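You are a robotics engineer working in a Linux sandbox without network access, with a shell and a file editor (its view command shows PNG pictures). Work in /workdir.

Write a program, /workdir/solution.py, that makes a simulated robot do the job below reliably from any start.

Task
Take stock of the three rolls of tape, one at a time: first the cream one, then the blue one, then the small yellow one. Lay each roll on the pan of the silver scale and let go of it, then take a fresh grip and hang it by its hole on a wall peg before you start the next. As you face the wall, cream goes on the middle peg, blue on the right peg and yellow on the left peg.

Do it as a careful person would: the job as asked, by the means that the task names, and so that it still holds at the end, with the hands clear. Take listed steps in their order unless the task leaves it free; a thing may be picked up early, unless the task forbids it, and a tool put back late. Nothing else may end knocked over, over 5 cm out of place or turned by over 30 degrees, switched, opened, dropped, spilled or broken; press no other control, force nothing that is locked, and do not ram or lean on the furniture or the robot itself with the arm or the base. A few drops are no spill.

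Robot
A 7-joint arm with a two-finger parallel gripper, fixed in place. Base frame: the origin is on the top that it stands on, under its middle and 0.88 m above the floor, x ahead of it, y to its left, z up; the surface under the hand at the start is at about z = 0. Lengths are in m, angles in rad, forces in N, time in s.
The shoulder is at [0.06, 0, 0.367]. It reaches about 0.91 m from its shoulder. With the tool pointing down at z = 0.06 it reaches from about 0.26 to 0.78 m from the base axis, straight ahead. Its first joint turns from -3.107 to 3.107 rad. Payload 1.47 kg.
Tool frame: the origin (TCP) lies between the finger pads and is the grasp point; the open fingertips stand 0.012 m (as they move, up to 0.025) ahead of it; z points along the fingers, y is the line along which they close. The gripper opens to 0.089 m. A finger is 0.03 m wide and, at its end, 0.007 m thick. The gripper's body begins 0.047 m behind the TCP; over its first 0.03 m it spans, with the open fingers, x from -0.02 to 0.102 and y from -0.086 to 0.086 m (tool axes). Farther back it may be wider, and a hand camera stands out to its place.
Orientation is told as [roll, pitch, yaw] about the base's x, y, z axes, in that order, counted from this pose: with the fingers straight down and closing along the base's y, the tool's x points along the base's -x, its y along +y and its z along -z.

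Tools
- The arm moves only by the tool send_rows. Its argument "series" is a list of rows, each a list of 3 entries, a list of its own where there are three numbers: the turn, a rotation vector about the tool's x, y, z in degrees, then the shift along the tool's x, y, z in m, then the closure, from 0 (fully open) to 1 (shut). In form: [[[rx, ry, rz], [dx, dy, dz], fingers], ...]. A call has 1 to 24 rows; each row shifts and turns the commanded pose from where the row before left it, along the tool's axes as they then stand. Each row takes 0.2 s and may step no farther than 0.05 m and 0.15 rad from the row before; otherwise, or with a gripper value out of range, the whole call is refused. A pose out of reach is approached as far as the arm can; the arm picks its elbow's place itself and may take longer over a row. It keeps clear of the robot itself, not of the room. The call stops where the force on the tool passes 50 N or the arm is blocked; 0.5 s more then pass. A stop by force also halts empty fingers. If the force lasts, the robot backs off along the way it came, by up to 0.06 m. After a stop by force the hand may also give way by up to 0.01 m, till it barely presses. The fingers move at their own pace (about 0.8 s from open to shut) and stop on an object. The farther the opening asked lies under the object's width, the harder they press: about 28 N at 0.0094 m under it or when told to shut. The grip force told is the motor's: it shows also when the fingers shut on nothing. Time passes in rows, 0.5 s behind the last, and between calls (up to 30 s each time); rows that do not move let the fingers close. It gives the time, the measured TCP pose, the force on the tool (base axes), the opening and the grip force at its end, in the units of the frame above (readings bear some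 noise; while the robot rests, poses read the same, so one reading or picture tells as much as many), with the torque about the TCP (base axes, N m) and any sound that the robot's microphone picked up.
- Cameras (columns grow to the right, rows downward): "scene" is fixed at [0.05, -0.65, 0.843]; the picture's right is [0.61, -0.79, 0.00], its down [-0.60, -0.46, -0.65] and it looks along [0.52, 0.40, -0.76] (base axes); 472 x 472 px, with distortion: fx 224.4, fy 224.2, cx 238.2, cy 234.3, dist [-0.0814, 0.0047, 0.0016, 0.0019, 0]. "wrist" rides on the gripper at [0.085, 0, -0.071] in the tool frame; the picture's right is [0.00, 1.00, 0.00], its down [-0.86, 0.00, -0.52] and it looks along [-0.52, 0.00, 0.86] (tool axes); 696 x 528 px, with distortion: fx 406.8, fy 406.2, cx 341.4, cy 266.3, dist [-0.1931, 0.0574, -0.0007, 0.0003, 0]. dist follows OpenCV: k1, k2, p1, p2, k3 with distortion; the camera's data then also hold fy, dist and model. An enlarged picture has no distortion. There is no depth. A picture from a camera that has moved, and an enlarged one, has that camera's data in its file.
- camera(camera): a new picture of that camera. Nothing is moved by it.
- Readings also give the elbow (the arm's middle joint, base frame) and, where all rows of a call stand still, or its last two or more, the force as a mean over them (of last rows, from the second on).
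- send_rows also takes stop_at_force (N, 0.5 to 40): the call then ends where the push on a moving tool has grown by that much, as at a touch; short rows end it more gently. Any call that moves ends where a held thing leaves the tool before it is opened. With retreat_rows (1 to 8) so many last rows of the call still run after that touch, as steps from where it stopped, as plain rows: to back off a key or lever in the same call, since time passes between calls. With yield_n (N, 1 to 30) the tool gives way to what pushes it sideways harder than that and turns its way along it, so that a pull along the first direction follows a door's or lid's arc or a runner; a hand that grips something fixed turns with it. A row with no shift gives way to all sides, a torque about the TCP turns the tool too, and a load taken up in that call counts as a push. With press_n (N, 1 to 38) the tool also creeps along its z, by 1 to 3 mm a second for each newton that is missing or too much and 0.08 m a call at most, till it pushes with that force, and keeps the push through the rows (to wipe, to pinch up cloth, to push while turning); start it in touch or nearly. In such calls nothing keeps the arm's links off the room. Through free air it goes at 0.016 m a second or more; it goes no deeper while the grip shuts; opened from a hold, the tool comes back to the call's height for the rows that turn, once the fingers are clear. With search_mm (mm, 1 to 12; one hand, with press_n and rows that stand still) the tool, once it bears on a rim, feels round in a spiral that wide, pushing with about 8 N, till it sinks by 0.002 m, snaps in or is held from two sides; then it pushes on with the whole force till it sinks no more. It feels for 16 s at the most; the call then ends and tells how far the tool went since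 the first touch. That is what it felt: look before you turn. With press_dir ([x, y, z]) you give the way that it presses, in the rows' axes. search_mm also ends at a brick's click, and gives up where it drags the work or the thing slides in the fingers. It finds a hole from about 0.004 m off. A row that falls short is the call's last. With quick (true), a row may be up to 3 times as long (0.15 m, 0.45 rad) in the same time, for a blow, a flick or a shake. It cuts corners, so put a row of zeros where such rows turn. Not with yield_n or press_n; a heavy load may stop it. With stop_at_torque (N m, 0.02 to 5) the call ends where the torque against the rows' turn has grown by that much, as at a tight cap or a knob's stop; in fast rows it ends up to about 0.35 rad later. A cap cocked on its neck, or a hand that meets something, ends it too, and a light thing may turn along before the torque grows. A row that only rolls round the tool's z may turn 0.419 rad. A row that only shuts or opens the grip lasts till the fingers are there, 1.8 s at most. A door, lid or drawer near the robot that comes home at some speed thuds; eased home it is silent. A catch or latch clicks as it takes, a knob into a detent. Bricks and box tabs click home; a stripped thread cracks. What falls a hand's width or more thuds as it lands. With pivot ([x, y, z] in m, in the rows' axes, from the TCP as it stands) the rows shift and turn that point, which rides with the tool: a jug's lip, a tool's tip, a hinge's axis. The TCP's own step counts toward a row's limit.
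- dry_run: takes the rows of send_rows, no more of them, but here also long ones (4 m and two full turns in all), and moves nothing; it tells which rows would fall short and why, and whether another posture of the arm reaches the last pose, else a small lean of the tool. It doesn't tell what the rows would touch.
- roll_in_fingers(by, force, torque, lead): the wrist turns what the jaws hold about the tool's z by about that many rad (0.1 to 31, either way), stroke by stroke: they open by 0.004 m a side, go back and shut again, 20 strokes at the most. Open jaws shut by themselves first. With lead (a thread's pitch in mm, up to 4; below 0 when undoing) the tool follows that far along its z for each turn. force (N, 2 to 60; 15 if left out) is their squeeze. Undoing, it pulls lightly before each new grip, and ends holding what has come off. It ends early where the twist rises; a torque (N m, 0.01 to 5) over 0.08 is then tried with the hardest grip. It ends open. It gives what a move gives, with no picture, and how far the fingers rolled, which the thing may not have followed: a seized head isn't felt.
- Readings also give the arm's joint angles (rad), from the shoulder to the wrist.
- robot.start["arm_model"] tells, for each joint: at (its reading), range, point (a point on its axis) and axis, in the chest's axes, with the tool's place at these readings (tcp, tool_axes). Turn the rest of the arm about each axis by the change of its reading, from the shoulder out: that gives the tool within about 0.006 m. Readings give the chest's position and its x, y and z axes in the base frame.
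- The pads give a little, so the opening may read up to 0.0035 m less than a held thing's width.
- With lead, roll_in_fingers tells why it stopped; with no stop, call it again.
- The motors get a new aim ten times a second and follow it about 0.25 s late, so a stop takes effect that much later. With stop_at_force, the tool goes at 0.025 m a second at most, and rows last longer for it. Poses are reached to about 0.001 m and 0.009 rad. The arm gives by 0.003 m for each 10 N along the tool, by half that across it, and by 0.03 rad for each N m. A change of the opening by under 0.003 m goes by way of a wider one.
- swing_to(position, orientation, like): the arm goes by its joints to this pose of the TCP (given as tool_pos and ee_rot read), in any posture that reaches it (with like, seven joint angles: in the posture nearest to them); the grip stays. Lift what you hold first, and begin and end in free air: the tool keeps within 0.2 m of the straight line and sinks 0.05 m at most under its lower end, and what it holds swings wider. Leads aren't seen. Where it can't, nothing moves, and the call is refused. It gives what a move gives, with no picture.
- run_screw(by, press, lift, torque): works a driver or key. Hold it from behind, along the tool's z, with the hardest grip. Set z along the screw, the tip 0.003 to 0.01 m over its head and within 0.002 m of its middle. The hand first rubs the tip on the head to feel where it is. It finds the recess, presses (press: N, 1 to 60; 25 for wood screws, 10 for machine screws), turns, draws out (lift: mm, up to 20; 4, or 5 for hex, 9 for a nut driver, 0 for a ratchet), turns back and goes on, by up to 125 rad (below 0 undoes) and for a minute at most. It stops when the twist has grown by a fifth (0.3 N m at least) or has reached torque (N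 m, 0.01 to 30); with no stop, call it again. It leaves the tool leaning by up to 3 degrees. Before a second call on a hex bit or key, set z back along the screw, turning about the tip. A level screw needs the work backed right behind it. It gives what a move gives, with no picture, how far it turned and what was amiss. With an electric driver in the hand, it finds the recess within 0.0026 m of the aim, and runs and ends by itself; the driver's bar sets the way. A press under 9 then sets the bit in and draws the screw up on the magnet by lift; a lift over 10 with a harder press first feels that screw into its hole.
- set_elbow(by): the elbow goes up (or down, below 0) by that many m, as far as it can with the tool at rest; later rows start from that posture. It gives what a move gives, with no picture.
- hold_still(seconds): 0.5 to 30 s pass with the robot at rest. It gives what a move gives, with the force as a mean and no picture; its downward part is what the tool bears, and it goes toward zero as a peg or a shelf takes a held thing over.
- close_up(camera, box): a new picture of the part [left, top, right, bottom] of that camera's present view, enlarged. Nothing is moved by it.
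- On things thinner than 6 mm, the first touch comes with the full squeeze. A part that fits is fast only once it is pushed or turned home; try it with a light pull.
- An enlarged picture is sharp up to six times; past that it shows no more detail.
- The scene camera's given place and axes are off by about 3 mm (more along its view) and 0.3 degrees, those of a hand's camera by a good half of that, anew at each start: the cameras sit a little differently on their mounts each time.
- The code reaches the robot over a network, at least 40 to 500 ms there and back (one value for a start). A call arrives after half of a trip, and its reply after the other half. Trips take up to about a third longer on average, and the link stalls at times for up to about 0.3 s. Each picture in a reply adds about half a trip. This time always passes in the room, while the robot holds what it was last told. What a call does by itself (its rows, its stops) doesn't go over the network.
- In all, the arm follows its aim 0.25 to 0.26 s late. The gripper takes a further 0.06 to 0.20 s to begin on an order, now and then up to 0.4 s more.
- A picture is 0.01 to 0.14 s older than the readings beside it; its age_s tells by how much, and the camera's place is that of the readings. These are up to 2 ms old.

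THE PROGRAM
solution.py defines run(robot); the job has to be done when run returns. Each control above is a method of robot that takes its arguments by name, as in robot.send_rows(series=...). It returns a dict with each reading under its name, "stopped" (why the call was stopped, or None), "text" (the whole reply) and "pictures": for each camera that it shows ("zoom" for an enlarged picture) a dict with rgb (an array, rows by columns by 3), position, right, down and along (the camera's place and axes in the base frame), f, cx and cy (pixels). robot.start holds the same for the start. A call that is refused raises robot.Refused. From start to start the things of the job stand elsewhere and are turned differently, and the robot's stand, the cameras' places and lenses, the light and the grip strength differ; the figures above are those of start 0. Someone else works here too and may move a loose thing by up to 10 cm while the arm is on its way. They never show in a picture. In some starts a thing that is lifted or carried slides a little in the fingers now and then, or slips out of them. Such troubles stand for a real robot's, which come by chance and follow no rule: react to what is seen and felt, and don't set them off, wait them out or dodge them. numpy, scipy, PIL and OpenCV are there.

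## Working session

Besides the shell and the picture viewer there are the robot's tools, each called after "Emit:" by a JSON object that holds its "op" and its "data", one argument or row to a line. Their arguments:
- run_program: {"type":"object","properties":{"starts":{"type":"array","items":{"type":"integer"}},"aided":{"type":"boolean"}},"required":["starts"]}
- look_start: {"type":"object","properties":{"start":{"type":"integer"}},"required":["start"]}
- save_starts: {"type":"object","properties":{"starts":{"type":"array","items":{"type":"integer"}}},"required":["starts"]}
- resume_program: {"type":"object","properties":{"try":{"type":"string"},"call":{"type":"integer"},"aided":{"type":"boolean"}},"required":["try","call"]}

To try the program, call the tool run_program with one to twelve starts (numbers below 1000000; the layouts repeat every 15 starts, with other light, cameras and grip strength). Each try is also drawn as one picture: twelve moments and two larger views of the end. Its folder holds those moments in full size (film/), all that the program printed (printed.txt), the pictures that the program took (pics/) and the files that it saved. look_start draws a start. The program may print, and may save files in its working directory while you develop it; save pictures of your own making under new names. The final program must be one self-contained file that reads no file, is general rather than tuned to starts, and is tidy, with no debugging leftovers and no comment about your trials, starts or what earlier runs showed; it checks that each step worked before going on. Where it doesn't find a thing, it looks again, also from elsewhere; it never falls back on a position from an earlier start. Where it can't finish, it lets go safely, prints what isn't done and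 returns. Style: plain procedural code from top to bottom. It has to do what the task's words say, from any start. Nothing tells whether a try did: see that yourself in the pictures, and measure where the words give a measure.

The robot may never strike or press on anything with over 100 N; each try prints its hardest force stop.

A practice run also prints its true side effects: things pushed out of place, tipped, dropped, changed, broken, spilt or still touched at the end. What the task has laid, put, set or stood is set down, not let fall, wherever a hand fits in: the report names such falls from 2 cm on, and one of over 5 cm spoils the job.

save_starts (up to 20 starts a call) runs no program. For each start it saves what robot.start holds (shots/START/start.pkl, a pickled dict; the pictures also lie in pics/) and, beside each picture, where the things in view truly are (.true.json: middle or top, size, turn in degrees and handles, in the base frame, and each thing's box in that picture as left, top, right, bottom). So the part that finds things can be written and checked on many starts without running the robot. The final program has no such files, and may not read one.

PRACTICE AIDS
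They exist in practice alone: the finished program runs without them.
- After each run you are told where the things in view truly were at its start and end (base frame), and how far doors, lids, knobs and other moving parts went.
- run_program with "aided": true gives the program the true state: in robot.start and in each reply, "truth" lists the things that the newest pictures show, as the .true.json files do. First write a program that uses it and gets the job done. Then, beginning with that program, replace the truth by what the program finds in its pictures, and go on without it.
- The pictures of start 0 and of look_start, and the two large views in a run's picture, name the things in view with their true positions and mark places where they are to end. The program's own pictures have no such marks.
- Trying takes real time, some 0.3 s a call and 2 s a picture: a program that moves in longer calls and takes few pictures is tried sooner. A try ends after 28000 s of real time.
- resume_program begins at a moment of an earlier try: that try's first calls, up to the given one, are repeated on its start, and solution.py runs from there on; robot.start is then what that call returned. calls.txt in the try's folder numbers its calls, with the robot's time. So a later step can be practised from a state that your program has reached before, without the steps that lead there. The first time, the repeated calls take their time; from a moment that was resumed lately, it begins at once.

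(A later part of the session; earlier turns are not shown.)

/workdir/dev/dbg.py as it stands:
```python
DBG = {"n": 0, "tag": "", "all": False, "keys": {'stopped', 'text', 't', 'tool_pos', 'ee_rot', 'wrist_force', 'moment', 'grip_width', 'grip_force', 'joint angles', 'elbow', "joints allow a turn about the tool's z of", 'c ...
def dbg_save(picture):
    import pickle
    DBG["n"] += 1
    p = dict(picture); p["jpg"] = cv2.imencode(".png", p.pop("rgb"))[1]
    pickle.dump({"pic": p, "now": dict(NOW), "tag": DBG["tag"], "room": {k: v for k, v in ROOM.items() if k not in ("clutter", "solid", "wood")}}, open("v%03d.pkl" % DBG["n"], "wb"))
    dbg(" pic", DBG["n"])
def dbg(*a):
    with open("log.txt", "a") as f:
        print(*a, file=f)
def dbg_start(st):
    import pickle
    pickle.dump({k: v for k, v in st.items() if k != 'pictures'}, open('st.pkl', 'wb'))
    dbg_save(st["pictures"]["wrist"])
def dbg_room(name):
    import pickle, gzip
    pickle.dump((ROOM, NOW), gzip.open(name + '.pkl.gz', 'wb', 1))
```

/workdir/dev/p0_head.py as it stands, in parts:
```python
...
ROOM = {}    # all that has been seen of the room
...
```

```bash
cd /workdir; cat dev/p2_pic.py dev/p3_see.py
```

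```text
# ---------------------------------------------------------------- pictures

def project(view, points):
    """Pixels of the points; those well outside the field of view land far off the picture."""
    local = (points - view["position"]) @ view["axes"].T
    depth = np.maximum(local[..., 2], 1e-4)
    x, y = np.clip(local[..., 0] / depth, -9, 9), np.clip(local[..., 1] / depth, -9, 9)
    k1, k2, p1, p2, k3 = view.get("dist", np.zeros(5))
    r2 = np.minimum(x * x + y * y, 2.5)
    gain = 1 + r2 * (k1 + r2 * (k2 + r2 * k3))
    u = x * gain + 2 * p1 * x * y + p2 * (r2 + 2 * x * x)
    v = y * gain + 2 * p2 * x * y + p1 * (r2 + 2 * y * y)
    return np.stack([view["cx"] + view["f"] * u, view["cy"] + view.get("fy", view["f"]) * v], -1).astype(np.float32)


def sample(image, pixels):
    """The image's values at the pixels (zero outside it)."""
    flat = pixels.reshape(-1, 2)
    padded = np.zeros((-(-len(flat) // 1024) * 1024, 2), np.float32)
    padded[:len(flat)] = flat
    values = cv2.remap(image, padded.reshape(-1, 1024, 2), None, cv2.INTER_LINEAR)
    return values.reshape(len(padded), -1)[:len(flat)].reshape(pixels.shape[:-1] + image.shape[2:])


def outline_mask(view, solids):
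    """Mask of the pixels that the convex solids, each given by points, cover."""
    mask = np.zeros(view["rgb"].shape[:2], np.uint8)
    for points in solids:
        points = points[(points - view["position"]) @ view["axes"][2] > 0.015]
        if len(points) > 2:
            cv2.fillConvexPoly(mask, cv2.convexHull(np.round(project(view, points)).astype(np.int32)), 1)
    return mask > 0


def box_points(middle, axes, half):
    steps = np.linspace(-1, 1, 7)
    return middle + (np.stack(np.meshgrid(steps, steps, [-1, 1]), -1).reshape(-1, 3) * half) @ axes.T


def robot_solids():
    centres, radii, first_pad = robot_balls(NOW["joints"], NOW["opening"])
    shell = unit(box_points(0, np.eye(3), 1.0)[::3])
    solids = [centre + 1.15 * radius * shell for centre, radius in zip(centres[0, :14], radii)]
    solids.append(box_points(PLATE_MIDDLE, np.eye(3), PLATE_HALF + 0.003))
    gap, tip = NOW["opening"] / 2, fingertip(NOW["opening"])
    for side in (-1, 1):
        for middle, half in (([0, gap + 0.0035, tip - 0.022], [0.017, 0.0055, 0.023]),
                             ([0, gap + 0.011, tip - 0.046], [0.018, 0.010, 0.011]),
                             ([0, gap + 0.022, tip - 0.064], [0.012, 0.020, 0.014])):
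            solids.append(box_points(NOW["place"] + NOW["axes"] @ (np.array(middle) * [1, side, 1]), NOW["axes"], half))
    return solids


def prepare(picture):
    """A view: the picture with its log colours and a mask of what the robot itself doesn't hide."""
    view = dict(picture, axes=np.array([picture["right"], picture["down"], picture["along"]]))
    logs = np.log(cv2.GaussianBlur(picture["rgb"].astype(np.float32), (0, 0), 0.8) + 8)
    red, green, blue = np.moveaxis(logs, -1, 0)
    view["colour"] = np.dstack([logs.mean(2), red - blue, green - (red + blue) / 2])
    view["free"] = (~outline_mask(view, robot_solids())).astype(np.float32)
    view["free"][[0, 1, -2, -1]] = view["free"][:, [0, 1, -2, -1]] = 0
    view["rolls"] = dict(ROOM["rolls"])
    if NOW["held"]:
        name, centre, axis = NOW["held"]
        view["rolls"][name] = (NOW["place"] + NOW["axes"] @ centre, NOW["axes"] @ axis)
    if "grey" not in ROOM:
        light, warm, tint = np.moveaxis(view["colour"], -1, 0)
        pale = view["colour"][(light > np.median(light) - 0.3) & (np.abs(warm) < 0.35) & (np.abs(tint) < 0.1)]
        counts, edges = np.histogram(pale[:, 1], np.arange(-0.2, 0.35, 0.005))
        counts = ndimage.gaussian_filter1d(counts.astype(float), 3)
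        peaks = (counts == ndimage.maximum_filter1d(counts, 15)) & (counts > 0.3 * counts.max())
        ROOM["grey"] = np.median(pale[np.abs(pale[:, 1] - edges[:-1][peaks][0]) < 0.03], axis=0) * [0, 1, 1]
    view["colour"] -= ROOM["grey"].astype(np.float32)
    return view


def snapshot(robot):
    picture = robot.camera(camera="wrist")["pictures"]["wrist"]
    dbg_save(picture)  # DBG
    return prepare(picture)


def is_wood(colour):
    return (colour[..., 1] > 0.085) & (colour[..., 1] < 0.55) & (np.abs(colour[..., 2] - 0.02) < 0.06)


def is_grey(colour):
    return (np.abs(colour[..., 1] + 0.03) < 0.10) & (np.abs(colour[..., 2]) < 0.05)


def plane_points(middle, half, cell, axes=np.eye(3)):
    """A square grid of points in the plane of the first two axes; columns run along the first."""
    steps = np.arange(-round(half / cell), round(half / cell) + 1) * cell
    return middle + steps[None, :, None] * axes[:, 0] + steps[:, None, None] * axes[:, 1]


def look_at(robot, target, eyes):
    """Take a picture of the target from one of these camera places; the earlier ones are preferred."""
    upper_middle = turn([1, 0, 0], -0.13) @ CAMERA_AXES
    places, axes, rank = [], [], []
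    for i, eye in enumerate(eyes):
        for spin in np.arange(0, 2 * np.pi, np.pi / 8):
            axes.append(frame_along(target - eye) @ turn(UP, spin) @ upper_middle)
            places.append(eye - axes[-1] @ CAMERA_PLACE)
            rank.append(i)
    joints, index = postures(np.array(places), np.array(axes))
    roomy = clearance(joints, NOW["opening"], NOW["held"]) > 0.03
    joints, index = joints[roomy], index[roomy]
    for i in np.argsort(distance_to_go(joints) + awkwardness(joints) + 0.6 * np.array(rank)[index])[:5]:
        if travel(robot, joints[i]):
            return snapshot(robot)
    return None


# ---------------------------------------------------------------- the wall

def find_wall(views):
    """The wall rises behind the nearest long edge of the bench that lies well away from the robot."""
    cell = 0.004
    grid = plane_points(np.zeros(3), 1.1, cell)
    points, normals = [], []
    for view in views:
        pixels = project(view, grid)
        colour, free = sample(view["colour"], pixels), sample(view["free"], pixels) > 0.99
        wood = ndimage.binary_opening(is_wood(colour) & free, iterations=2)
        grey = ndimage.binary_opening(is_grey(colour) & free, iterations=5)
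        slope = np.stack(np.gradient(ndimage.gaussian_filter(wood.astype(float), 3))[::-1], -1)
        rim = wood & ~ndimage.binary_erosion(wood) & ndimage.binary_dilation(grey, iterations=5)
        points.append(grid[rim][:, :2])
        normals.append(unit(slope[rim] + 1e-9))
    points, normals = np.vstack(points), np.vstack(normals)
    edges = []
    for angle in np.radians(np.arange(0, 360, 1.0)):
        out = level(angle)[:2]
        facing = points[(normals @ out > 0.9) & (points @ out < -0.35)]
        if len(facing) > 30:
            counts = (np.abs((facing @ out)[:, None] - facing[::3] @ out) < 0.006).sum(0)
            edges.append((counts.max(), out, facing[::3][counts.argmax()] @ out))
    longest = max([count for count, _, _ in edges], default=0)
    if longest * cell < 0.2:
        return False
    nearest = max(offset for count, _, offset in edges if count > 0.4 * longest)
    _, out, offset = max((edge for edge in edges if edge[2] > nearest - 0.12), key=lambda edge: edge[0])
    for tolerance in (0.012, 0.008, 0.005):
        inliers = points[(normals @ out > 0.85) & (np.abs(points @ out - offset) < tolerance)]
        across = np.linalg.svd(inliers - inliers.mean(0), full_matrices=False)[2][1]
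        out = across * np.sign(across @ out)
        offset = inliers.mean(0) @ out
    ROOM.update(out=np.r_[out, 0], right=np.cross(UP, np.r_[out, 0]), wall=offset - cell / 2)
    return True


# ---------------------------------------------------------------- fitting shapes to pictures

def best_fit(score, spread, rounds=12, count=250):
    """The offsets from zero that maximise score(offsets, blur), by ever narrower random search; and their score."""
    middle, spread = np.zeros(len(spread)), np.array(spread, float)
    cloud = np.diag(spread)
    for i in range(rounds):
        trials = middle + RANDOM.normal(size=(count, len(spread))) @ cloud
        trials[0] = middle
        best = trials[np.argsort(-score(trials, max(0.0, 1 - 2 * i / rounds)))[:count // 10]]
        cloud = np.linalg.cholesky(np.cov(np.vstack([best, middle]).T) + np.diag((0.01 * spread) ** 2 + 1e-14)).T * 1.1
        middle = best[:8].mean(0)
    return middle, score(middle[None], 0.0)[0]


def correlate(image, kernel):
    return cv2.filter2D(image.astype(np.float32), -1, kernel.astype(np.float32), borderType=cv2.BORDER_CONSTANT)


# ---------------------------------------------------------------- the pegs

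def peg_samples():
    """Points along a peg from its foot, and the peg's direction at each."""
    root, bend, tip = peg_points(np.zeros(3))
    points = np.vstack([np.linspace(root, bend, 12)[1:], np.linspace(bend, tip, 7)[1:-1]])
    return points, np.array([unit(bend - root)] * 11 + [unit(tip - bend)] * 5)


def dark_line(view, points, across):
    """How much darker each point is than both its neighbours across, and whether all three are in view."""
    layers = np.dstack([view["colour"][..., 0], view["free"]])
    middle, left, right = (sample(layers, project(view, points + side * across)) for side in (0, -1, 1))
    seen = np.minimum(left[..., 1], right[..., 1]) > 0.99
    return np.clip(np.minimum(left[..., 0], right[..., 0]) - middle[..., 0], -0.02, 0.08) * seen, seen


def peg_feet(rows):
    """The three feet of each row of pegs, which is given as (right, out, height, spacing)."""
    right, out, height, spacing = np.moveaxis(np.asarray(rows)[..., None, None], -3, 0)
    return at_wall(right + spacing * np.array([[-1], [0], [1]]), out, height)


def peg_plainness(views, rows, blur=0.0, part=slice(None)):
    """How plainly each of the three pegs of each row shows in the views."""
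    points, directions = (array[part] for array in peg_samples())
    points = peg_feet(rows)[:, :, None] + points
    darkness, count = 0, 0
    for view in views:
        across = unit(np.cross(directions, points[0] - view["position"])) * (0.0045 + 0.003 * blur)
        dark, seen = dark_line(view, points, across)
        darkness, count = darkness + dark.sum(2), count + seen.sum(2)
    return darkness / np.maximum(count, 2 * len(directions))


def fit_pegs(views, row):
    """The row of pegs refined on the views, or None unless all three show; the raised tips fix its depth."""
    row = row + best_fit(lambda shifts, blur: peg_plainness(views, row + shifts, blur).sum(1), [0.003] * 4)[0]
    slid = row + np.arange(-0.03, 0.03, 0.001)[:, None] * [0, 1, 0, 0]
    row = slid[np.argmax(peg_plainness(views, slid, part=slice(11, None)).sum(1))]
    row = row + best_fit(lambda shifts, blur: peg_plainness(views, row + shifts).sum(1), [0.0012] * 4, rounds=6)[0]
    dbg("pegs", row.round(4), peg_plainness(views, [row]).round(3))  # DBG
    plainness = peg_plainness(views, [row])
    return row if plainness.min() > 0.012 and plainness.mean() > 0.025 else None


def find_pegs(views):
    """Search the wall for three evenly spaced pegs in a level row."""
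    cell = 0.0025
    rights, heights, gaps = np.arange(-1.0, 1.0, cell), np.arange(0.25, 0.6, cell), range(48, 130)
    grid = at_wall(rights[None, :, None], RAIL_DEPTH, heights[:, None, None])
    darkness, count = 0, 0
    points = peg_samples()[0][:11:2]
    for view in views:
        for point in points:
            dark, seen = dark_line(view, grid + point, 0.007 * ROOM["right"])
            darkness, count = darkness + dark, count + seen
    plain = np.sqrt(np.maximum(ndimage.gaussian_filter(darkness / np.maximum(count, 2 * len(points)), 0.8), 0))
    scores = np.array([plain * np.roll(plain, gap, 1) * np.roll(plain, -gap, 1) for gap in gaps])
    k, i, j = np.unravel_index(np.argmax(scores), scores.shape)
    return fit_pegs(views, np.array([rights[j], RAIL_DEPTH, heights[i], gaps[k] * cell]))


# ---------------------------------------------------------------- the rolls

def tape_likeness(colour, name):
    """From 0 to 1: how much the colours look like this roll's tape."""
    light, warm, tint = np.moveaxis(colour, -1, 0)
    if name == "blue":
        return np.clip((-warm - 0.15) / 0.15, 0, 1) * (tint < 0.15)
    if name == "yellow":
        return np.clip((warm - 0.28) / 0.12, 0, 1) * np.clip((tint - 0.04) / 0.04, 0, 1) * (tint < 0.5 * warm)
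    return np.clip((0.20 - warm) / 0.10, 0, 1) * (warm > -0.08) * (np.abs(tint) < 0.08) * (light > 4.2)


def roll_score(views, name, centres, axes, blur=0.0):
    """From 0 to 1: how well the views show the roll's near face, with its three rims, at each pose."""
    size = ROLLS[name]
    radii = np.array([size["outer"], size["core"], size["hole"]])
    first = unit(np.cross(axes, frame_along(axes[0])[:, 0]))
    angles = np.arange(48)[:, None] * np.pi / 24
    spokes = first[:, None] * np.cos(angles) + np.cross(axes, first)[:, None] * np.sin(angles)
    total, count = 0, 0
    for view in views:
        towards = view["position"] - centres
        faces = centres + axes * np.sign((axes * towards).sum(1, keepdims=True)) * size["thick"] / 2
        reach = max(0.0008, 1.0 * np.linalg.norm(towards[0]) / view["f"]) + 0.002 * blur
        rings = np.r_[radii + reach, radii - reach, (size["outer"] + size["core"]) / 2]
        pixels = project(view, faces[:, None, None] + rings[:, None, None] * spokes[:, None])
        colour, free = sample(view["colour"], pixels), sample(view["free"], pixels) > 0.99
        step = np.linalg.norm((colour[:, :3] - colour[:, 3:6]) * [1, 1.5, 1.5], axis=-1)
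        seen = free[:, :3] & free[:, 3:6]
        tape = tape_likeness(colour[:, 6], name)
        edges = step / (step + 0.12) * [[1.0], [1.3], [0.7]] * seen
        total = total + (edges * (0.3 + 0.7 * tape[:, None])).sum((1, 2))
        count = count + seen.sum((1, 2))
    return total / np.maximum(count, 60)


def fit_roll(views, name, centre, axis, shifts, tilts=()):
    """Refine a roll's pose; shifts and tilts are the directions in which it is uncertain, by their lengths."""
    shifts, tilts = np.array(shifts), np.array(tilts).reshape(-1, 3)

    def poses(offsets):
        turns = Rotation.from_rotvec(offsets[:, len(shifts):] @ tilts)
        return centre + offsets[:, :len(shifts)] @ shifts, turns.apply(np.array(axis))

    offsets, score = best_fit(lambda trials, blur: roll_score(views, name, *poses(trials), blur),
                              np.ones(len(shifts) + len(tilts)), rounds=10 + 2 * len(tilts), count=120 + 80 * len(tilts))
    centres, axes = poses(offsets[None])
    return centres[0], axes[0], score


def flat_roll_spots(view, name, floor, middle, half):
    """The likeliest centres, within a square, of this roll if it lies flat on a floor of that height."""
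    size, cell = ROLLS[name], 0.002
    grid = plane_points(np.r_[middle[:2], floor + size["thick"]], half + size["outer"], cell)
    pixels = project(view, grid)
    colour = sample(view["colour"], pixels)
    free = ndimage.binary_erosion(sample(view["free"], pixels) > 0.99, iterations=2)
    slope_y, slope_x = np.gradient(cv2.GaussianBlur(colour, (0, 0), 0.7) * [1, 1.5, 1.5], axis=(0, 1))
    weight = free / ((slope_x ** 2 + slope_y ** 2).sum(2) + 0.02 ** 2)
    spot = plane_points(np.zeros(3), size["outer"] + 0.004, cell)
    radius, angle = np.hypot(spot[..., 0], spot[..., 1]), np.arctan2(spot[..., 1], spot[..., 0])
    rims = sum(np.exp(-((radius - r) / 0.0018) ** 2) / r for r in (size["outer"], (size["core"] + size["hole"]) / 2))
    face = (radius > size["core"] + 0.002) & (radius < size["outer"] - 0.002)
    roundness = (correlate((slope_x ** 2 - slope_y ** 2).sum(2) * weight, rims * np.cos(2 * angle))
                 + correlate((2 * slope_x * slope_y).sum(2) * weight, rims * np.sin(2 * angle))) / rims.sum()
    score = roundness * correlate(tape_likeness(colour, name) * free, face / face.sum())
    peaks = np.argwhere((score == ndimage.maximum_filter(score, 15)) & (score > 0.08))
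    return [grid[tuple(peak)] - size["thick"] / 2 * UP for peak in sorted(peaks, key=lambda peak: -score[tuple(peak)])[:2]]


def find_flat_roll(views, name, middle, half):
    """Centre and score of the roll where it lies flat, on the bench or on the scale; or None."""
    fits = []
    for view in views:
        for floor in (0.0, SCALE_TOP):
            for spot in flat_roll_spots(view, name, floor, middle, half):
                if floor == floor_at(spot) and all(np.linalg.norm(spot - centre) > 0.008 for centre, _ in fits):
                    centre, _, score = fit_roll(views, name, spot, UP, 0.002 * np.eye(3)[:2])
                    fits.append((centre, score))
    return max(fits, key=lambda fit: fit[1], default=None)


# ---------------------------------------------------------------- the scale

def floor_at(point):
    if "scale" not in ROOM:
        return 0.0
    middle, axes = ROOM["scale"]
    return SCALE_TOP if (np.abs((point - middle) @ axes)[:2] < SCALE_HALF).all() else 0.0


def roll_solid(name, centre, axis, extra):
    size = ROLLS[name]
    return np.vstack([circle(centre + side * size["thick"] / 2 * axis, axis, size["outer"] + extra, 24) for side in (-1, 1)])


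def steel_layers(view):
    """Per pixel: +1 for bare grey, -1 for wood or paint, 0 where a roll or the robot hides the view; and the mask."""
    hiding = [roll_solid(name, *pose, 0.003) for name, pose in view["rolls"].items()]
    free = view["free"] * ~outline_mask(view, hiding)
    light, warm, tint = np.moveaxis(view["colour"], -1, 0)
    grey = np.minimum((0.07 - warm) / 0.07, np.minimum(warm + 0.28, 0.09 - np.abs(tint)) / 0.03)
    return np.dstack([np.clip(grey, -1, 1) * free, free]).astype(np.float32)


def fit_scale(views, middle, angle, spread):
    """The scale's middle and the angle of its length, refined on its outline; and the outline's contrast (up to 2)."""
    steps = np.linspace(-0.75, 0.75, 14)
    normals = np.repeat([[1, 0], [-1, 0], [0, 1], [0, -1]], len(steps), axis=0)
    outline = (normals + np.tile(steps, 4)[:, None] * np.abs(normals[:, ::-1])) * SCALE_HALF
    layers = [steel_layers(view) for view in views]

    def score(trials, blur):
        turns = Rotation.from_rotvec((angle + trials[:, 2:]) * UP).as_matrix()[:, :, :2]
        total, count = 0, 0
        for view, layer in zip(views, layers):
            for reach in (0.003 + 0.006 * blur, 0.009 + 0.012 * blur):
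                inside, outside = (sample(layer, project(view, middle + trials[:, None] * [1, 1, 0] + (
                    outline + side * reach * normals) @ turns.transpose(0, 2, 1))) for side in (-1, 1))
                seen = np.minimum(inside[..., 1], outside[..., 1]) > 0.99
                total, count = total + ((inside[..., 0] - outside[..., 0]) * seen).sum(1), count + seen.sum(1)
        return total / np.maximum(count, len(outline))

    offsets, contrast = best_fit(score, [spread, spread, 6 * spread])
    return middle + offsets * [1, 1, 0], angle + offsets[2], contrast


def find_scale(views, middle, half):
    """The middle of the scale's top within a square, the angle of its length, and its contrast."""
    cell = 0.005
    grid = plane_points(np.r_[middle[:2], SCALE_TOP], half + 0.15, cell)
    summed = sum(sample(steel_layers(view), project(view, grid)) for view in views)
    grey = summed[..., 0] / np.maximum(summed[..., 1], 1)
    if "wall" in ROOM:
        grey *= grid @ ROOM["out"] > ROOM["wall"]
    spot, scores = plane_points(np.zeros(3), 0.16, cell), []
    angles = np.radians(np.arange(0, 180, 5))
    for angle in angles:
        edge = box_distance((spot @ turn(UP, angle))[..., :2], SCALE_HALF)
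        inside, around = edge < -0.003, (edge > 0.003) & (edge < 0.02)
        scores.append(correlate(grey, inside / inside.sum() - around / around.sum()))
    k, row, column = np.unravel_index(np.argmax(scores), np.shape(scores))
    return fit_scale(views, grid[row, column], angles[k], 0.005)


def display_marks(views, middle, angle):
    """How much dark print the end of the scale in this direction shows, or None if it is hidden."""
    along, across = np.meshgrid(np.arange(0.070, 0.102, 0.001), np.arange(-0.072, 0.072, 0.001))
    strip = middle + along[..., None] * level(angle) + across[..., None] * level(angle + np.pi / 2)
    marks = []
    for view in views:
        pixels = project(view, strip)
        light, seen = sample(view["colour"], pixels)[..., 0], sample(steel_layers(view), pixels)[..., 1] > 0.99
        if seen.mean() > 0.9:
            light = np.where(seen, light, np.median(light))
            marks.append(np.clip(ndimage.grey_closing(light, 23) - light - 0.05, 0, 0.3)[seen].mean())
    return max(marks, default=None)


def update_scale(views, middle, half):
    """Look for the scale within a square and note it, with its first axis towards the display."""
    middle, angle, contrast = find_scale(views, middle, half)
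    marks = [display_marks(views, middle, angle + end) for end in (0, np.pi)]
    dbg("scale", middle.round(4), round(np.degrees(angle), 1), round(contrast, 2), marks)  # DBG
    if contrast < 0.9:
        return False
    if "scale" in ROOM and abs(ROOM["scale"][1][:, 0] @ level(angle)) > 0.7:
        reverse = ROOM["scale"][1][:, 0] @ level(angle) < 0
    elif marks != [None, None]:
        reverse = np.argmax([0.02 if mark is None else mark for mark in marks])
    else:
        return False
    ROOM["scale"] = (middle, turn(UP, angle + np.pi * reverse))
    return True


def pan_middle():
    middle, axes = ROOM["scale"]
    return middle - PAN_OFFSET * axes[:, 0]


def update_roll(views, name, middle, half):
    """Look for the roll lying flat within a square, and note it."""
    found = find_flat_roll(views, name, middle, half)
    dbg("roll", name, found and (found[0].round(4), round(found[1], 2)))  # DBG
    if not found or found[1] < 0.35:
        return False
    ROOM["rolls"][name] = (found[0], UP)
    for view in views:
        view["rolls"][name] = ROOM["rolls"][name]
    return True


# ---------------------------------------------------------------- everything else on the bench

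def update_clutter(views):
    """Carve the space over the bench: all is taken as solid until a view shows a known surface through it."""
    cell, corner = 0.01, np.array([-0.95, -0.95, 0.015])
    if "solid" not in ROOM:
        ROOM["solid"] = np.ones((191, 191, round(CLUTTER_HEIGHT / cell) - 1), bool)
        ROOM["wood"] = np.zeros((191, 191), np.uint8)
    ground = corner * [1, 1, 0] + cell * np.stack(np.meshgrid(range(191), range(191), 0, indexing="ij"), -1)[:, :, 0]
    for view in views:
        light, warm, tint = np.moveaxis(view["colour"], -1, 0)
        wood = is_wood(view["colour"]) & (view["free"] > 0)
        known = [roll_solid(name, *pose, 0.005) for name, pose in view["rolls"].items() if pose[0][2] < 0.04]
        if "scale" in ROOM:
            middle, axes = ROOM["scale"]
            known.append(box_points(middle - SCALE_TOP / 2 * UP, axes, np.r_[SCALE_HALF + 0.006, SCALE_TOP / 2]))
        floor = np.full(wood.shape, 1.0, np.float32)
        floor[(tint > 0.2) & (np.abs(warm) < 0.35) | (tint < -0.15) & (warm > 0.4)] = BIN_HEIGHT
        floor[ndimage.binary_closing(wood | outline_mask(view, known), iterations=2)] = 0
        cells = np.argwhere(ROOM["solid"])
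        points = corner + cell * cells
        seen = sample(np.dstack([floor, view["free"]]), project(view, points))
        ROOM["solid"][tuple(cells[(seen[:, 1] > 0.99) & (seen[:, 0] < points[:, 2])].T)] = False
        ROOM["wood"] |= ndimage.binary_opening(sample(wood.astype(np.float32), project(view, ground)) > 0.9, iterations=2)
    bench = cv2.fillConvexPoly(np.zeros_like(ROOM["wood"]), cv2.convexHull(cv2.findNonZero(ROOM["wood"])), 1) > 0
    bench = ndimage.binary_erosion(bench) & (box_distance((ground - PLATE_MIDDLE)[..., :2], PLATE_HALF[:2]) > 0.01)
    solid = ROOM["solid"] & bench[..., None]
    solid = np.logical_and.accumulate(ndimage.binary_closing(solid, np.ones((1, 1, 3))) | solid, axis=2)
    ROOM["clutter"] = (corner, cell, (ndimage.distance_transform_edt(~solid) - 0.5) * cell)
```

```bash
cd /workdir; cat dev/p4_task.py; cat dev/env.py dev/u.py dev/t7.py
```

```text
# ---------------------------------------------------------------- looking round

def look_round(robot, bearings):
    """Views of the bench from near the robot's own foot, where no wall can be."""
    foot = ARM["points"][0] * [1, 1, 0]
    views = [look_at(robot, foot + 0.40 * level(bearing),
                     [foot + out * level(bearing) + up * UP for out, up in ((0.28, 0.62), (0.24, 0.66), (0.32, 0.58))])
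             for bearing in bearings]
    return [view for view in views if view]


def look_down(robot, spot, side=0.0, height=0.30):
    """A view of a spot on the bench from above, shifted sideways along the wall."""
    outward = unit((spot - ARM["points"][0]) * [1, 1, 0])
    reach = (spot - ARM["points"][0]) @ outward
    above = spot + side * ROOM["right"] + outward * (np.clip(reach, 0.30, 0.62) - reach)
    above = above + ROOM["out"] * max(0.0, 0.17 - (above @ ROOM["out"] - ROOM["wall"]))
    return look_at(robot, spot, [above + height * UP, above + (height + 0.08) * UP + 0.06 * ROOM["out"],
                                 above + (height + 0.22) * UP + 0.10 * ROOM["out"]])


def look_at_wall(robot, right, aim, outs):
    return look_at(robot, at_wall(aim, 0.05, 0.42), [at_wall(right, out, 0.33 + out) for out in outs])


def survey_bench(robot):
    """Find the wall, the scale and the rolls, turning farther round as long as something is missing."""
    views = [prepare(robot.start["pictures"]["wrist"])]
    ahead = np.arctan2(*(NOW["place"] - ARM["points"][0])[1::-1])
    away = 1 if ahead > 0 else -1
    for bearings in ([0.5, -0.4, -1.3], [-2.2, 1.4], [0.0, -0.9, -1.8]):
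        views += look_round(robot, ahead + away * np.array(bearings))
        find_wall(views)
        update_scale(views, np.zeros(3), 0.8)
        for name in ROLLS:
            if name not in ROOM["rolls"]:
                update_roll(views, name, np.zeros(3), 0.85)
        if "wall" in ROOM and "scale" in ROOM and len(ROOM["rolls"]) == len(ROLLS):
            break
    if "wall" not in ROOM or "scale" not in ROOM:
        return False
    update_clutter(views)
    return True


def survey_pegs(robot):
    """Find the pegs from afar, beginning over the scale, then measure them from close by."""
    views, row = [], None
    for shifts in ([-0.12, 0.12], [0.35, -0.35], [0.0, 0.55, -0.55]):
        for right in ROOM["scale"][0] @ ROOM["right"] + np.array(shifts):
            views += filter(None, [look_at_wall(robot, right, right, (0.35, 0.30, 0.40))])
        row = find_pegs(views) if len(views) > 1 else None
        if row is not None:
            break
    else:
        return False
    for eye, aim in ((1.4, 0.8), (0.4, 0.6), (-0.4, -0.6), (-1.4, -0.8)):
        views += filter(None, [look_at_wall(robot, row[0] + eye * row[3], row[0] + aim * row[3], (0.26, 0.30, 0.35))])
    row = fit_pegs(views, row)
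    if row is None:
        return False
    ROOM["pegs"] = list(peg_feet(row))
    update_clutter(views)
    return True


def take_in(views, name):
    """Bring the scale and the loose rolls up to date from new views; True if the named one was seen."""
    def in_view(point):
        return any(sample(view["free"], project(view, point[None]))[0] > 0 for view in views)

    seen = set()
    for roll, (centre, _) in list(ROOM["rolls"].items()):
        if roll not in ROOM["hung"] and (roll == name or in_view(centre)) and update_roll(views, roll, centre, 0.13):
            seen.add(roll)
    if (name == "scale" or in_view(ROOM["scale"][0])) and update_scale(views, ROOM["scale"][0], 0.12):
        seen.add("scale")
    update_clutter(views)
    return name in seen


def locate_roll(robot, name):
    """Look at the roll where it was last seen; failing that, search the bench for it."""
    for _ in range(2):
        if name in ROOM["rolls"]:
            views = [look_down(robot, ROOM["rolls"][name][0], side) for side in (-0.07, 0.07)]
            views = [view for view in views if view]
            if views and take_in(views, name):
                return True
            del ROOM["rolls"][name]
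        middle = ROOM["pegs"][1] @ ROOM["right"]
        for right, out in ((0.0, 0.3), (0.25, 0.25), (0.2, 0.5), (-0.2, 0.5), (-0.3, 0.25)):
            view = look_down(robot, at_wall(middle + right, out, 0.0), height=0.5)
            if view and update_roll([view], name, np.zeros(3), 0.85):
                break
        else:
            return False
    return False


# ---------------------------------------------------------------- planning grips and releases

def rank_moves(steps, costs, least_room=0.004):
    """Rank candidate moves, best first, as (cost, candidate, first posture).

    Each step gives all candidates' tool places and axes, the opening, what is held and what it may touch.
    """
    first, index = postures(*steps[0][:2])
    joints, room, strain = first, np.full(len(index), np.inf), np.zeros(len(index))
    for places, axes, opening, held, touching in steps:
        if not len(index):
            return []
        joints, reached = solve_joints(places[index], axes[index], joints, rounds=12)
        room = np.minimum(room, clearance(joints, opening, held, touching))
        strain = np.maximum(strain, awkwardness(joints))
        keep = reached & (room > least_room)
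        first, index, joints, room, strain = first[keep], index[keep], joints[keep], room[keep], strain[keep]
    total = np.asarray(costs)[index] + distance_to_go(first) + strain + 70 * np.maximum(0.028 - room, 0)
    order = np.argsort(total)
    order = order[np.sort(np.unique(index[order], return_index=True)[1])]
    return [(total[i], index[i], first[i]) for i in order]


def open_width(name):
    return min(grip_width(name) + 0.024, WIDE_OPEN)


def grip_styles(name):
    """Ways to hold a roll: (lean of the fingers about their closing line, its centre and axis in the tool frame)."""
    size, width = ROLLS[name], grip_width(name)
    offset = size["outer"] - width / 2
    styles = []
    for lean in np.radians([0, -15, 15, -30, 30, -45, 45]):
        axis = turn([0, 1, 0], lean) @ -UP
        pad = (fingertip(width) - 0.008) * UP
        depth = 0.004 + 0.015 * abs(np.sin(lean)) + 0.008 * np.cos(lean) - size["thick"] / 2
        styles += [(lean, pad - depth * axis + [0, side, 0], axis) for side in sorted({-offset, offset})]
    return styles


def holding_poses(centre, axis, roll_axis, count):
    """Tool axes and TCP offsets that give a held roll this axis in the room, for so many spins about it."""
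    axes = np.array([frame_along(roll_axis) @ turn(UP, 2 * np.pi * i / count) @ frame_along(axis).T for i in range(count)])
    return axes, -axes @ centre


def hanging_moves(held, tilts, swivels, spins):
    """Candidates for threading the held roll on its peg: their steps (in front ... withdrawn) and costs."""
    name, centre, axis = held
    size, peg = ROLLS[name], ("peg", ROLLS[name]["peg"])
    root, bend, tip = peg_points(ROOM["pegs"][size["peg"]])
    places, axes, costs = [], [], []
    for tilt, swivel, depth in np.stack(np.meshgrid(np.radians(tilts), np.radians(swivels), [0.038, 0.024]), -1).reshape(-1, 3):
        facing = turn(UP, swivel) @ (np.cos(tilt) * ROOM["out"] + np.sin(tilt) * UP)
        hook, threaded = (bend + tip) / 2, bend - depth * ROOM["out"] + 0.002 * UP
        drop = size["hole"] * np.cos(tilt) - PEG_RADIUS - size["thick"] / 2 * abs(np.sin(tilt))
        resting = threaded - (0.002 + drop) * UP
        way = np.array([hook + 0.055 * facing, hook, threaded, resting, resting + 0.04 * facing, resting + 0.10 * facing])
        turns, offsets = holding_poses(centre, axis, facing, spins)
        places.append(way[:, None] + offsets)
        axes.append(turns)
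        costs += [1.3 * abs(tilt) + 2.0 * abs(swivel) - 20 * depth] * spins
    places, axes = np.concatenate(places, 1), np.concatenate(axes)
    shut, opened = grip_width(name), open_width(name)
    loads = [(shut, held, ()), (shut, None, ()), (shut, held, (peg,))] + [(opened, None, ())] * 3
    return [(place, axes, *load) for place, load in zip(places, loads)], costs


def gripping_moves(name, to_hang):
    """Ranked grips on a roll as (cost, TCP place, tool axes, hold, posture over it), fit for hanging it if need be."""
    place, facing = ROOM["rolls"][name]
    touching = ("bench", "low things", name) + (("scale",) if floor_at(place) else ())
    grips = []
    for lean, centre, axis in grip_styles(name):
        cost = 1.2 * abs(lean)
        if to_hang:
            hangs = rank_moves(*hanging_moves((name, centre, axis), [0, 15], [0], 12))
            cost += hangs[0][0] if hangs else 12
        axes, offsets = holding_poses(centre, axis, facing, 24)
        steps = [(place + offsets + rise * facing, axes, open_width(name), None, touching) for rise in (HOVER, HOVER / 2, 0)]
        grips += [(total, place + offsets[i], axes[i], (name, centre, axis), joints)
                  for total, i, joints in rank_moves(steps, np.full(len(axes), cost))]
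    return sorted(grips, key=lambda grip: grip[0])


def laying_moves(held):
    """Candidates for laying the held roll flat on the pan: their steps (over it, on it, released) and costs."""
    name, centre, axis = held
    axes, offsets = holding_poses(centre, axis, UP, 24)
    spare = 0.068 - ROLLS[name]["outer"]
    shifts = np.array([np.zeros(3)] + [0.6 * spare * level(angle) for angle in np.arange(6) * np.pi / 3])
    places = (pan_middle() + ROLLS[name]["thick"] / 2 * UP + shifts[:, None] + offsets).reshape(-1, 3)
    axes, touching = np.tile(axes, (len(shifts), 1, 1)), ("bench", "low things", "scale")
    steps = [(places + HOVER * UP, axes, grip_width(name), held, touching), (places, axes, grip_width(name), held, touching),
             (places, axes, open_width(name), None, touching)]
    return steps, np.repeat([0.0] + [0.8] * 6, 24)


def in_reach(robot, places, axes):
    """Whether the arm, as it stands, can take the tool along straight lines through these places."""
    twist = np.degrees(Rotation.from_matrix(NOW["axes"].T @ axes).as_rotvec())
    shifts = np.diff([NOW["place"], *places], axis=0) @ axes
    rows = [[twist.tolist(), [0, 0, 0], NOW["closure"]]] + [[[0, 0, 0], shift.tolist(), NOW["closure"]] for shift in shifts]
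    text = robot.dry_run(series=rows)["text"]
    dbg("dry run:", text) if "every row" not in text else None  # DBG
    return "every row is in reach" in text


def begin_move(robot, moves):
    """Go to the start of the best of these moves (posture, places, axes) that the arm can carry out; its rank."""
    for rank, (joints, places, axes) in enumerate(moves[:8]):
        if travel(robot, joints) and in_reach(robot, places, axes):
            dbg("move", rank, "of", len(moves), NOW["joints"], "room %.3f" % clearance(NOW["joints"], NOW["opening"], NOW["held"])[0])  # DBG
            return rank
    dbg("no move of", len(moves))  # DBG
    return None


# ---------------------------------------------------------------- handling a roll

def held_pose():
    _, centre, axis = NOW["held"]
    return NOW["place"] + NOW["axes"] @ centre, NOW["axes"] @ axis


def check_load(robot):
    """Measure how the roll now sits in the fingers; returns the view, or None if it isn't held."""
    if load_lost():
        return None
    name = NOW["held"][0]
    view = snapshot(robot)
    x, y, z = NOW["axes"].T
    fits = [fit_roll([view], name, *held_pose(), [0.003 * x, 0.001 * y, 0.003 * z], [0.02 * x, 0.06 * y])]
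    if fits[0][2] < 0.55:
        fits += [fit_roll([view], name, *held_pose(), [0.008 * x, 0.002 * y, 0.008 * z], [0.06 * x, 0.3 * y]) for _ in range(4)]
    centre, axis, score = max(fits, key=lambda fit: fit[2])
    dbg("load", name, "%.2f" % score, "shift", (1000 * ((centre - NOW["place"]) @ NOW["axes"] - NOW["held"][1])).round(1), "axis", (axis @ NOW["axes"]).round(3), NOW["held"][2].round(3), NOW["opening"])  # DBG
    if score > 0.3:
        NOW["held"] = (name, (centre - NOW["place"]) @ NOW["axes"], axis @ NOW["axes"])
        view["rolls"][name] = (centre, axis)
    return view


def lower_to_touch(robot, place, axes):
    """Lower the held roll to where it should come to rest, slowly at the end; True once it is borne."""
    if not move_straight(robot, place + 0.004 * UP, axes, guard=4):
        return not load_lost() and NOW["place"][2] < place[2] + 0.008
    return not move_straight(robot, place - 0.008 * UP, axes, step=0.0008, guard=2) and not load_lost()


def let_go(robot, name):
    set_fingers(robot, open_width(name))
    NOW["held"] = None


def pick_up(robot, name, to_hang):
    """Grip the roll where it was seen, looking at it again from just above, and lift it."""
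    set_fingers(robot, open_width(name))
    for _ in range(4):
        planned = ROOM["rolls"][name][0]
        grips = gripping_moves(name, to_hang)
        rank = begin_move(robot, [(joints, [place], axes) for _, place, axes, _, joints in grips])
        if rank is None or not take_in([snapshot(robot)], name):
            return False
        shift = ROOM["rolls"][name][0] - planned
        if np.linalg.norm(shift) < 0.006:
            break
    else:
        return False
    _, place, axes, held, _ = grips[rank]
    dbg("grip", name, "cost %.2f" % grips[rank][0], place.round(3), held[1].round(3), held[2].round(2), "shift", shift.round(4))  # DBG
    over = NOW["place"] + shift
    if move_straight(robot, over, axes) and move_straight(robot, place + shift, axes, guard=5):
        set_fingers(robot, grip_width(name) - 0.016)
        dbg("gripped", NOW["opening"], NOW["force"])  # DBG
        if abs(NOW["opening"] - grip_width(name)) < 0.007:
            NOW["held"] = held
            del ROOM["rolls"][name]
            move_straight(robot, over + 0.02 * UP, axes)
            return check_load(robot) is not None
        let_go(robot, name)
    move_straight(robot, over, axes)
    return False


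def lay_on_pan(robot, name):
    """Lay the held roll on the pan, let go, draw back and wait; True if it is then seen lying there."""
    for _ in range(5):
        steps, costs = laying_moves(NOW["held"])
        moves = rank_moves(steps, costs)
        rank = begin_move(robot, [(joints, [steps[1][0][i]], steps[1][1][i]) for _, i, joints in moves])
        planned_pan, planned_roll = pan_middle(), held_pose()
        view = None if rank is None else check_load(robot)
        if view is None:
            return False
        if not take_in([view], "scale"):
            views = [look_down(robot, ROOM["scale"][0], side, 0.42) for side in (-0.1, 0.1)]
            take_in([view for view in views if view], "scale")
        elif np.linalg.norm(pan_middle() - planned_pan) < 0.008 and held_pose()[1] @ UP > np.cos(0.06):
            break
    else:
        return False
    place, axes = steps[1][0][moves[rank][1]], steps[1][1][moves[rank][1]]
    place = place + planned_roll[0] - held_pose()[0] + pan_middle() - planned_pan
    if not move_straight(robot, place + HOVER * UP, axes) or not lower_to_touch(robot, place, axes):
        move_straight(robot, place + HOVER * UP, axes)
        return False
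    dbg("laid", (NOW["place"] - place).round(4), NOW["force"])  # DBG
    ROOM["rolls"][name] = (held_pose()[0], UP)
    let_go(robot, name)
    move_straight(robot, place + (HOVER + 0.02) * UP, axes)
    note(robot.hold_still(seconds=2))
    return take_in([snapshot(robot)], name) and lies_on_pan(name)


def lies_on_pan(name):
    offset = (ROOM["rolls"][name][0] - pan_middle()) @ ROOM["scale"][1]
    return np.abs(offset[:2]).max() < 0.078 - ROLLS[name]["outer"]


def seen_hanging(views, name):
    """Whether the views show the roll hanging with its peg through the hole; notes its pose if so."""
    size = ROLLS[name]
    root, bend, _ = peg_points(ROOM["pegs"][size["peg"]])
    guesses = [bend - depth * ROOM["out"] - (size["hole"] - PEG_RADIUS) * UP for depth in (0.015, 0.035, 0.06)]
    shifts, tilts = [0.002 * ROOM["right"], 0.008 * ROOM["out"], 0.002 * UP], [0.05 * ROOM["right"], 0.12 * UP]
    centre, axis, score = max((fit_roll(views, name, guess, ROOM["out"], shifts, tilts) for guess in guesses), key=lambda fit: fit[2])
    right, out, up = (centre - root) @ np.column_stack([ROOM["right"], ROOM["out"], UP])
    dbg("hanging", name, "%.2f" % score, np.round([right, out, up], 4), axis.round(2))  # DBG
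    if score < 0.3 or np.hypot(right, up) > size["hole"] + 0.004 or not 0 < out < PEG_LINE[2, 0]:
        return False
    ROOM["rolls"][name] = (centre, axis)
    return True


def look_at_peg(robot, name, sides):
    foot = ROOM["pegs"][ROLLS[name]["peg"]]
    views = [look_at(robot, foot + 0.05 * ROOM["out"] - 0.03 * UP,
                     [foot + side * ROOM["right"] + out * ROOM["out"] + up * UP for out, up in ((0.27, 0.08), (0.30, 0.16), (0.33, 0.24))])
             for side in sides]
    return [view for view in views if view]


def hang_up(robot, name):
    """Thread the held roll on its peg, lower it till the peg bears it, let go; True if it is then seen hanging."""
    for _ in range(5):
        steps, costs = hanging_moves(NOW["held"], [0, 12, 24], [-12, 0, 12], 16)
        moves = rank_moves(steps, costs)
        rank = begin_move(robot, [(joints, [step[0][i] for step in steps], steps[0][1][i]) for _, i, joints in moves])
        planned_centre, planned_axis = held_pose()
        if rank is None or check_load(robot) is None:
            return False
        shift = planned_centre - held_pose()[0]
        if np.linalg.norm(shift) < 0.005 and held_pose()[1] @ planned_axis > np.cos(0.08):
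            break
    else:
        return False
    axes = steps[0][1][moves[rank][1]]
    front, hook, threaded, resting, _, withdrawn = [step[0][moves[rank][1]] + shift for step in steps]
    dbg("hang", name, "cost %.2f" % moves[rank][0], "axis", planned_axis.round(2), "tool x", axes[:, 0].round(2), "z", axes[:, 2].round(2))  # DBG
    passed = [front]
    for place in (front, hook, threaded):
        if not move_straight(robot, place, axes, guard=5) or load_lost():
            break
        passed.append(place)
    else:
        if lower_to_touch(robot, resting, axes):
            dbg("rested", (NOW["place"] - resting).round(4), NOW["force"])  # DBG
            ROOM["rolls"][name] = held_pose()
            let_go(robot, name)
            move_straight(robot, withdrawn + NOW["place"] - resting, axes, guard=6)
            return seen_hanging([snapshot(robot)], name) or seen_hanging(look_at_peg(robot, name, (-0.05, 0.05)), name)
    for place in passed[:0:-1] or passed:
        move_straight(robot, place, axes, guard=10)
    return False


def put_down(robot):
    """Lay a roll that can't be taken further on a free part of the bench."""
    name, centre, axis = NOW["held"]
    spots = at_wall(ROOM["pegs"][1] @ ROOM["right"] + RANDOM.uniform(-0.4, 0.4, (200, 1)), RANDOM.uniform(0.15, 0.55, (200, 1)), 0.0)
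    room = np.min([distance for key, distance in obstacle_distances(spots + 0.015 * UP).items()
                   if key not in ("bench", "low things")], axis=0)
    spots = spots[np.argsort(-np.minimum(room, 0.12) + 0.05 * np.linalg.norm(spots - pan_middle(), axis=1))[:8]]
    axes, offsets = holding_poses(centre, axis, UP, 12)
    places, axes = (spots[:, None] + offsets + ROLLS[name]["thick"] / 2 * UP).reshape(-1, 3), np.tile(axes, (len(spots), 1, 1))
    steps = [(places + rise * UP, axes, open_width(name), NOW["held"], ("bench", "low things")) for rise in (HOVER, 0)]
    moves = rank_moves(steps, np.zeros(len(places)))
    rank = begin_move(robot, [(joints, [places[i]], axes[i]) for _, i, joints in moves])
    if rank is not None:
        place = places[moves[rank][1]]
        lower_to_touch(robot, place, NOW["axes"])
        ROOM["rolls"][name] = (held_pose()[0], UP)
        let_go(robot, name)
        move_straight(robot, place + HOVER * UP)


def take_stock(robot, name):
    """Weigh and hang one roll, taking it up again after any mishap; returns what is left undone, if anything."""
    weighed = False
    for _ in range(10):
        DBG["tag"] = name; dbg("==", name, "weighed" if weighed else "")  # DBG
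        just_laid = weighed and name in ROOM["rolls"] and NOW.pop("just laid", False)
        if not just_laid and not locate_roll(robot, name):
            return "it was not found"
        dbg_room("room_%s_%d" % (name, weighed))  # DBG
        if pick_up(robot, name, to_hang=weighed):
            if not weighed:
                weighed = NOW["just laid"] = lay_on_pan(robot, name)
            elif hang_up(robot, name):
                ROOM["hung"].append(name)
                return None
        if NOW["held"] and not load_lost():
            put_down(robot)
        if NOW["held"]:
            dbg("LOST", name)  # DBG
            let_go(robot, name)
    return "it is not on its peg" if weighed else "it was neither weighed nor hung"


def run(robot):
    load_arm(robot.start)
    note(robot.start)
    NOW.update(held=None, closure=0.0)
    ROOM.clear()
    ROOM.update(rolls={}, hung=[])
    dbg_start(robot.start); DBG["tag"] = "survey"  # DBG
    if not survey_bench(robot) or not survey_pegs(robot):
        print("Not done: the wall, the scale or the pegs were not found.")
        return
    for name in ROLLS:
        trouble = take_stock(robot, name)
        if trouble:
            print(f"Not done: the {name} roll; {trouble}.")
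    DBG["tag"] = "end"  # DBG
    set_fingers(robot, WIDE_OPEN)
    for name in ROOM["hung"]:
        if not seen_hanging(look_at_peg(robot, name, (0.0,)), name):
            print(f"Not done: the {name} roll is not seen on its peg.")
from u import start,truth,sheet,dumps,loadpic
import pickle,glob,os,time
exec(''.join(open(f).read() for f in ['p0_head.py','dbg.py','p1_core.py','p2_pic.py','p3_see.py','p4_task.py'] if os.path.exists(f)))
np.set_printoptions(precision=4,suppress=True,linewidth=160)
def begin(run):
    ROOM.clear();ROOM['rolls']={};NOW.clear();load_arm(pickle.load(open(run+'/st.pkl','rb')))
    out=[]
    for d in dumps(run):
        NOW.update(d['now']);v=prepare(d['pic']);v['tag']=d['tag'];v['now']=d['now'];v['room']=d['room'];out.append(v)
    return out
def gridlines(im,step,col=(0,255,0)):
    im=im.copy();c=im.shape[0]//2
    for k in range(c%step,im.shape[0],step):
        im[k,::3]=col if k!=c else (255,0,0);im[::3,k]=col if k!=c else (255,0,0)
    return im
import numpy as np, pickle, json, glob, cv2
from PIL import Image
def loadpic(path):
    path=path.replace('.png','').replace('.json','')
    d=json.load(open(path+'.json'))
    p={k:(np.array(v,float) if isinstance(v,list) else v) for k,v in d.items()}
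    p['rgb']=np.array(Image.open(path+'.png').convert('RGB'))
    return p
def start(s): return pickle.load(open(f'/workdir/shots/{s}/start.pkl','rb'))
def truth(s):
    seen={}
    for c in ['scene','wrist']:
      for t in json.load(open(f'/workdir/shots/{s}/pics/000_{c}.true.json'))['things']:
        seen[(t['name'],tuple(t.get('centre',t.get('top'))))]=t
    return list(seen.values())
def KD(p):
    return np.array([[p['f'],0,p['cx']],[0,p.get('fy',p['f']),p['cy']],[0,0,1.]]),np.array(p.get('dist',np.zeros(5)),float)
def axes(p): return np.array([p['right'],p['down'],p['along']])
def proj(p,X):
    X=np.asarray(X,float).reshape(-1,3); c=(X-p['position'])@axes(p).T
    K,D=KD(p)
    return cv2.projectPoints(c,np.zeros(3),np.zeros(3),K,D)[0].reshape(-1,2)
def rays(p,uv):
    K,D=KD(p)
    n=cv2.undistortPointsIter(np.asarray(uv,float).reshape(-1,1,2),K,D,None,None,(3,50,1e-9)).reshape(-1,2)
    return np.c_[n,np.ones(len(n))]@axes(p)
def onz(p,uv,z):
    d=rays(p,uv); return p['position']+d*((z-p['position'][2])/d[:,2])[:,None]
def ortho(p,z,x0,x1,y0,y1,res):
    xs=np.arange(x0,x1,res); ys=np.arange(y1,y0,-res)
    X,Y=np.meshgrid(xs,ys); uv=proj(p,np.c_[X.ravel(),Y.ravel(),np.full(X.size,z)]).astype(np.float32).reshape(*X.shape,2)
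    return cv2.remap(p['rgb'],uv[...,0],uv[...,1],cv2.INTER_LINEAR)
def sheet(ims,cols,out,size=None):
    ims=[Image.fromarray(i) if isinstance(i,np.ndarray) else (Image.open(i).convert('RGB') if isinstance(i,str) else i) for i in ims]
    if size: ims=[i.resize((size,int(i.height*size/i.width)),Image.LANCZOS) for i in ims]
    w=max(i.width for i in ims);h=max(i.height for i in ims)
    im=Image.new('RGB',(w*cols,h*((len(ims)+cols-1)//cols)))
    for k,i in enumerate(ims): im.paste(i,(w*(k%cols),h*(k//cols)))
    im.save(out)
def dumps(run,tag=None):
    out=[]
    for f in sorted(glob.glob(run+'/v*.pkl')):
        d=pickle.load(open(f,'rb'));d['pic']['rgb']=cv2.imdecode(d['pic'].pop('jpg'),1);d['file']=f
        if tag is None or d['tag'] in tag: out.append(d)
    return out
from env import *
ims=[]
for s in (0,5,8,13,25,49):
    V=begin(f'../runs/007_start{s}');ROOM['hung']=[]
    A=[v for v in V if v['tag']=='around']
    find_wall(A);update_scale(A,np.zeros(3),.8)
    for n in ROLLS: update_roll(A,n,np.zeros(3),.85)
    for VV in (A,V[4:]):
        for v in VV: v['rolls']=dict(ROOM['rolls'])
        t0=time.time();update_clutter(VV);t1=time.time()-t0
        H=(ROOM['clutter'][2]<0).sum(2)
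        im=cv2.applyColorMap((H*8).astype(np.uint8),cv2.COLORMAP_JET)[...,::-1].copy();im[H==0]=0
        im=cv2.resize(im,None,fx=2,fy=2,interpolation=0)
        for n,(c,a) in ROOM['rolls'].items(): cv2.circle(im,(int((c[1]+.955)*200),int((c[0]+.955)*200)),int(ROLLS[n]['outer']*200),(255,255,255))
        ims.append(im[130:])
    row=np.array([{0:.45,5:.45,25:.45}.get(s,-.25),.01,.44,.2]);ROOM['pegs']=list(peg_feet(row))
    t0=time.time()
    for n in ROLLS:
        g=gripping_moves(n,False);print(s,n,len(g),g and ('%.2f'%g[0][0],g[0][3][2].round(2)),end='; ')
        old=ROOM['rolls'][n];ROOM['rolls'][n]=(pan_middle()+ROLLS[n]['thick']/2*UP,UP)
        g=gripping_moves(n,True);print(len(g),g and ('%.2f'%g[0][0],g[0][3][2].round(2)));ROOM['rolls'][n]=old
    print(t1,time.time()-t0)
sheet(ims,4,'/tmp/a.png')
```

```bash
cd /workdir/dev; python - <<'E'
s=open('p3_see.py').read()
s=s.replace("""    bench = ndimage.binary_erosion(bench) & (box_distance""","""    bench = ndimage.binary_erosion(bench, iterations=3) & (box_distance""")
s=s.replace("""    solid = ROOM["solid"] & bench[..., None]
""","""    solid = ROOM["solid"] & (bench & (ground @ ROOM["out"] > ROOM["wall"] + 0.03))[..., None]
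""")
open('p3_see.py','w').write(s)
E
sed -i 's/"all": False/"all": True/' dbg.py; sh build.sh; cat build.sh; python t7.py
```

```text
cd /workdir/dev; cat p0_head.py dbg.py p1_core.py p2_pic.py p3_see.py p4_task.py > ../solution.py; python3 -m py_compile ../solution.py
0 cream 166 ('0.71', array([ 0.,  0., -1.])); 301 ('2.04', array([-0.5 ,  0.  , -0.87]))
0 blue 100 ('0.73', array([ 0.26,  0.  , -0.97])); 297 ('2.17', array([-0.5 ,  0.  , -0.87]))
0 yellow 38 ('1.31', array([-0.5 ,  0.  , -0.87])); 152 ('2.04', array([-0.5 ,  0.  , -0.87]))
0.6501984596252441 6.970346689224243
5 cream 137 ('0.59', array([ 0.,  0., -1.])); 286 ('2.09', array([-0.5 ,  0.  , -0.87]))
5 blue 109 ('0.47', array([ 0.,  0., -1.])); 281 ('2.03', array([-0.26,  0.  , -0.97]))
5 yellow 10 ('2.76', array([-0.26,  0.  , -0.97])); 144 ('1.76', array([ 0.,  0., -1.]))
0.6532282829284668 7.850137233734131
8 cream 286 ('1.14', array([ 0.,  0., -1.])); 217 ('3.22', array([ 0.71,  0.  , -0.71]))
8 blue 134 ('0.75', array([ 0.,  0., -1.])); 211 ('3.16', array([-0.71,  0.  , -0.71]))
8 yellow 89 ('1.34', array([ 0.,  0., -1.])); 122 ('2.86', array([-0.26,  0.  , -0.97]))
0.6848876476287842 7.208843469619751
13 cream 174 ('0.91', array([ 0.,  0., -1.])); 209 ('2.90', array([ 0.71,  0.  , -0.71]))
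13 blue 113 ('1.21', array([-0.5 ,  0.  , -0.87])); 211 ('3.26', array([ 0.71,  0.  , -0.71]))
13 yellow 106 ('1.08', array([ 0.,  0., -1.])); 118 ('2.95', array([-0.26,  0.  , -0.97]))
0.6145918369293213 6.936761856079102
25 cream 239 ('0.60', array([ 0.,  0., -1.])); 305 ('2.20', array([-0.5 ,  0.  , -0.87]))
25 blue 167 ('0.50', array([ 0.,  0., -1.])); 298 ('2.19', array([-0.5 ,  0.  , -0.87]))
25 yellow 57 ('1.26', array([-0.5 ,  0.  , -0.87])); 151 ('1.92', array([-0.26,  0.  , -0.97]))
0.6015663146972656 6.8881731033325195
49 cream 141 ('0.68', array([ 0.,  0., -1.])); 177 ('2.45', array([-0.5 ,  0.  , -0.87]))
49 blue 152 ('1.12', array([-0.26,  0.  , -0.97])); 179 ('3.19', array([-0.5 ,  0.  , -0.87]))
49 yellow 141 ('0.75', array([ 0.,  0., -1.])); 79 ('2.28', array([-0.26,  0.  , -0.97]))
0.5813000202178955 6.3672637939453125
```

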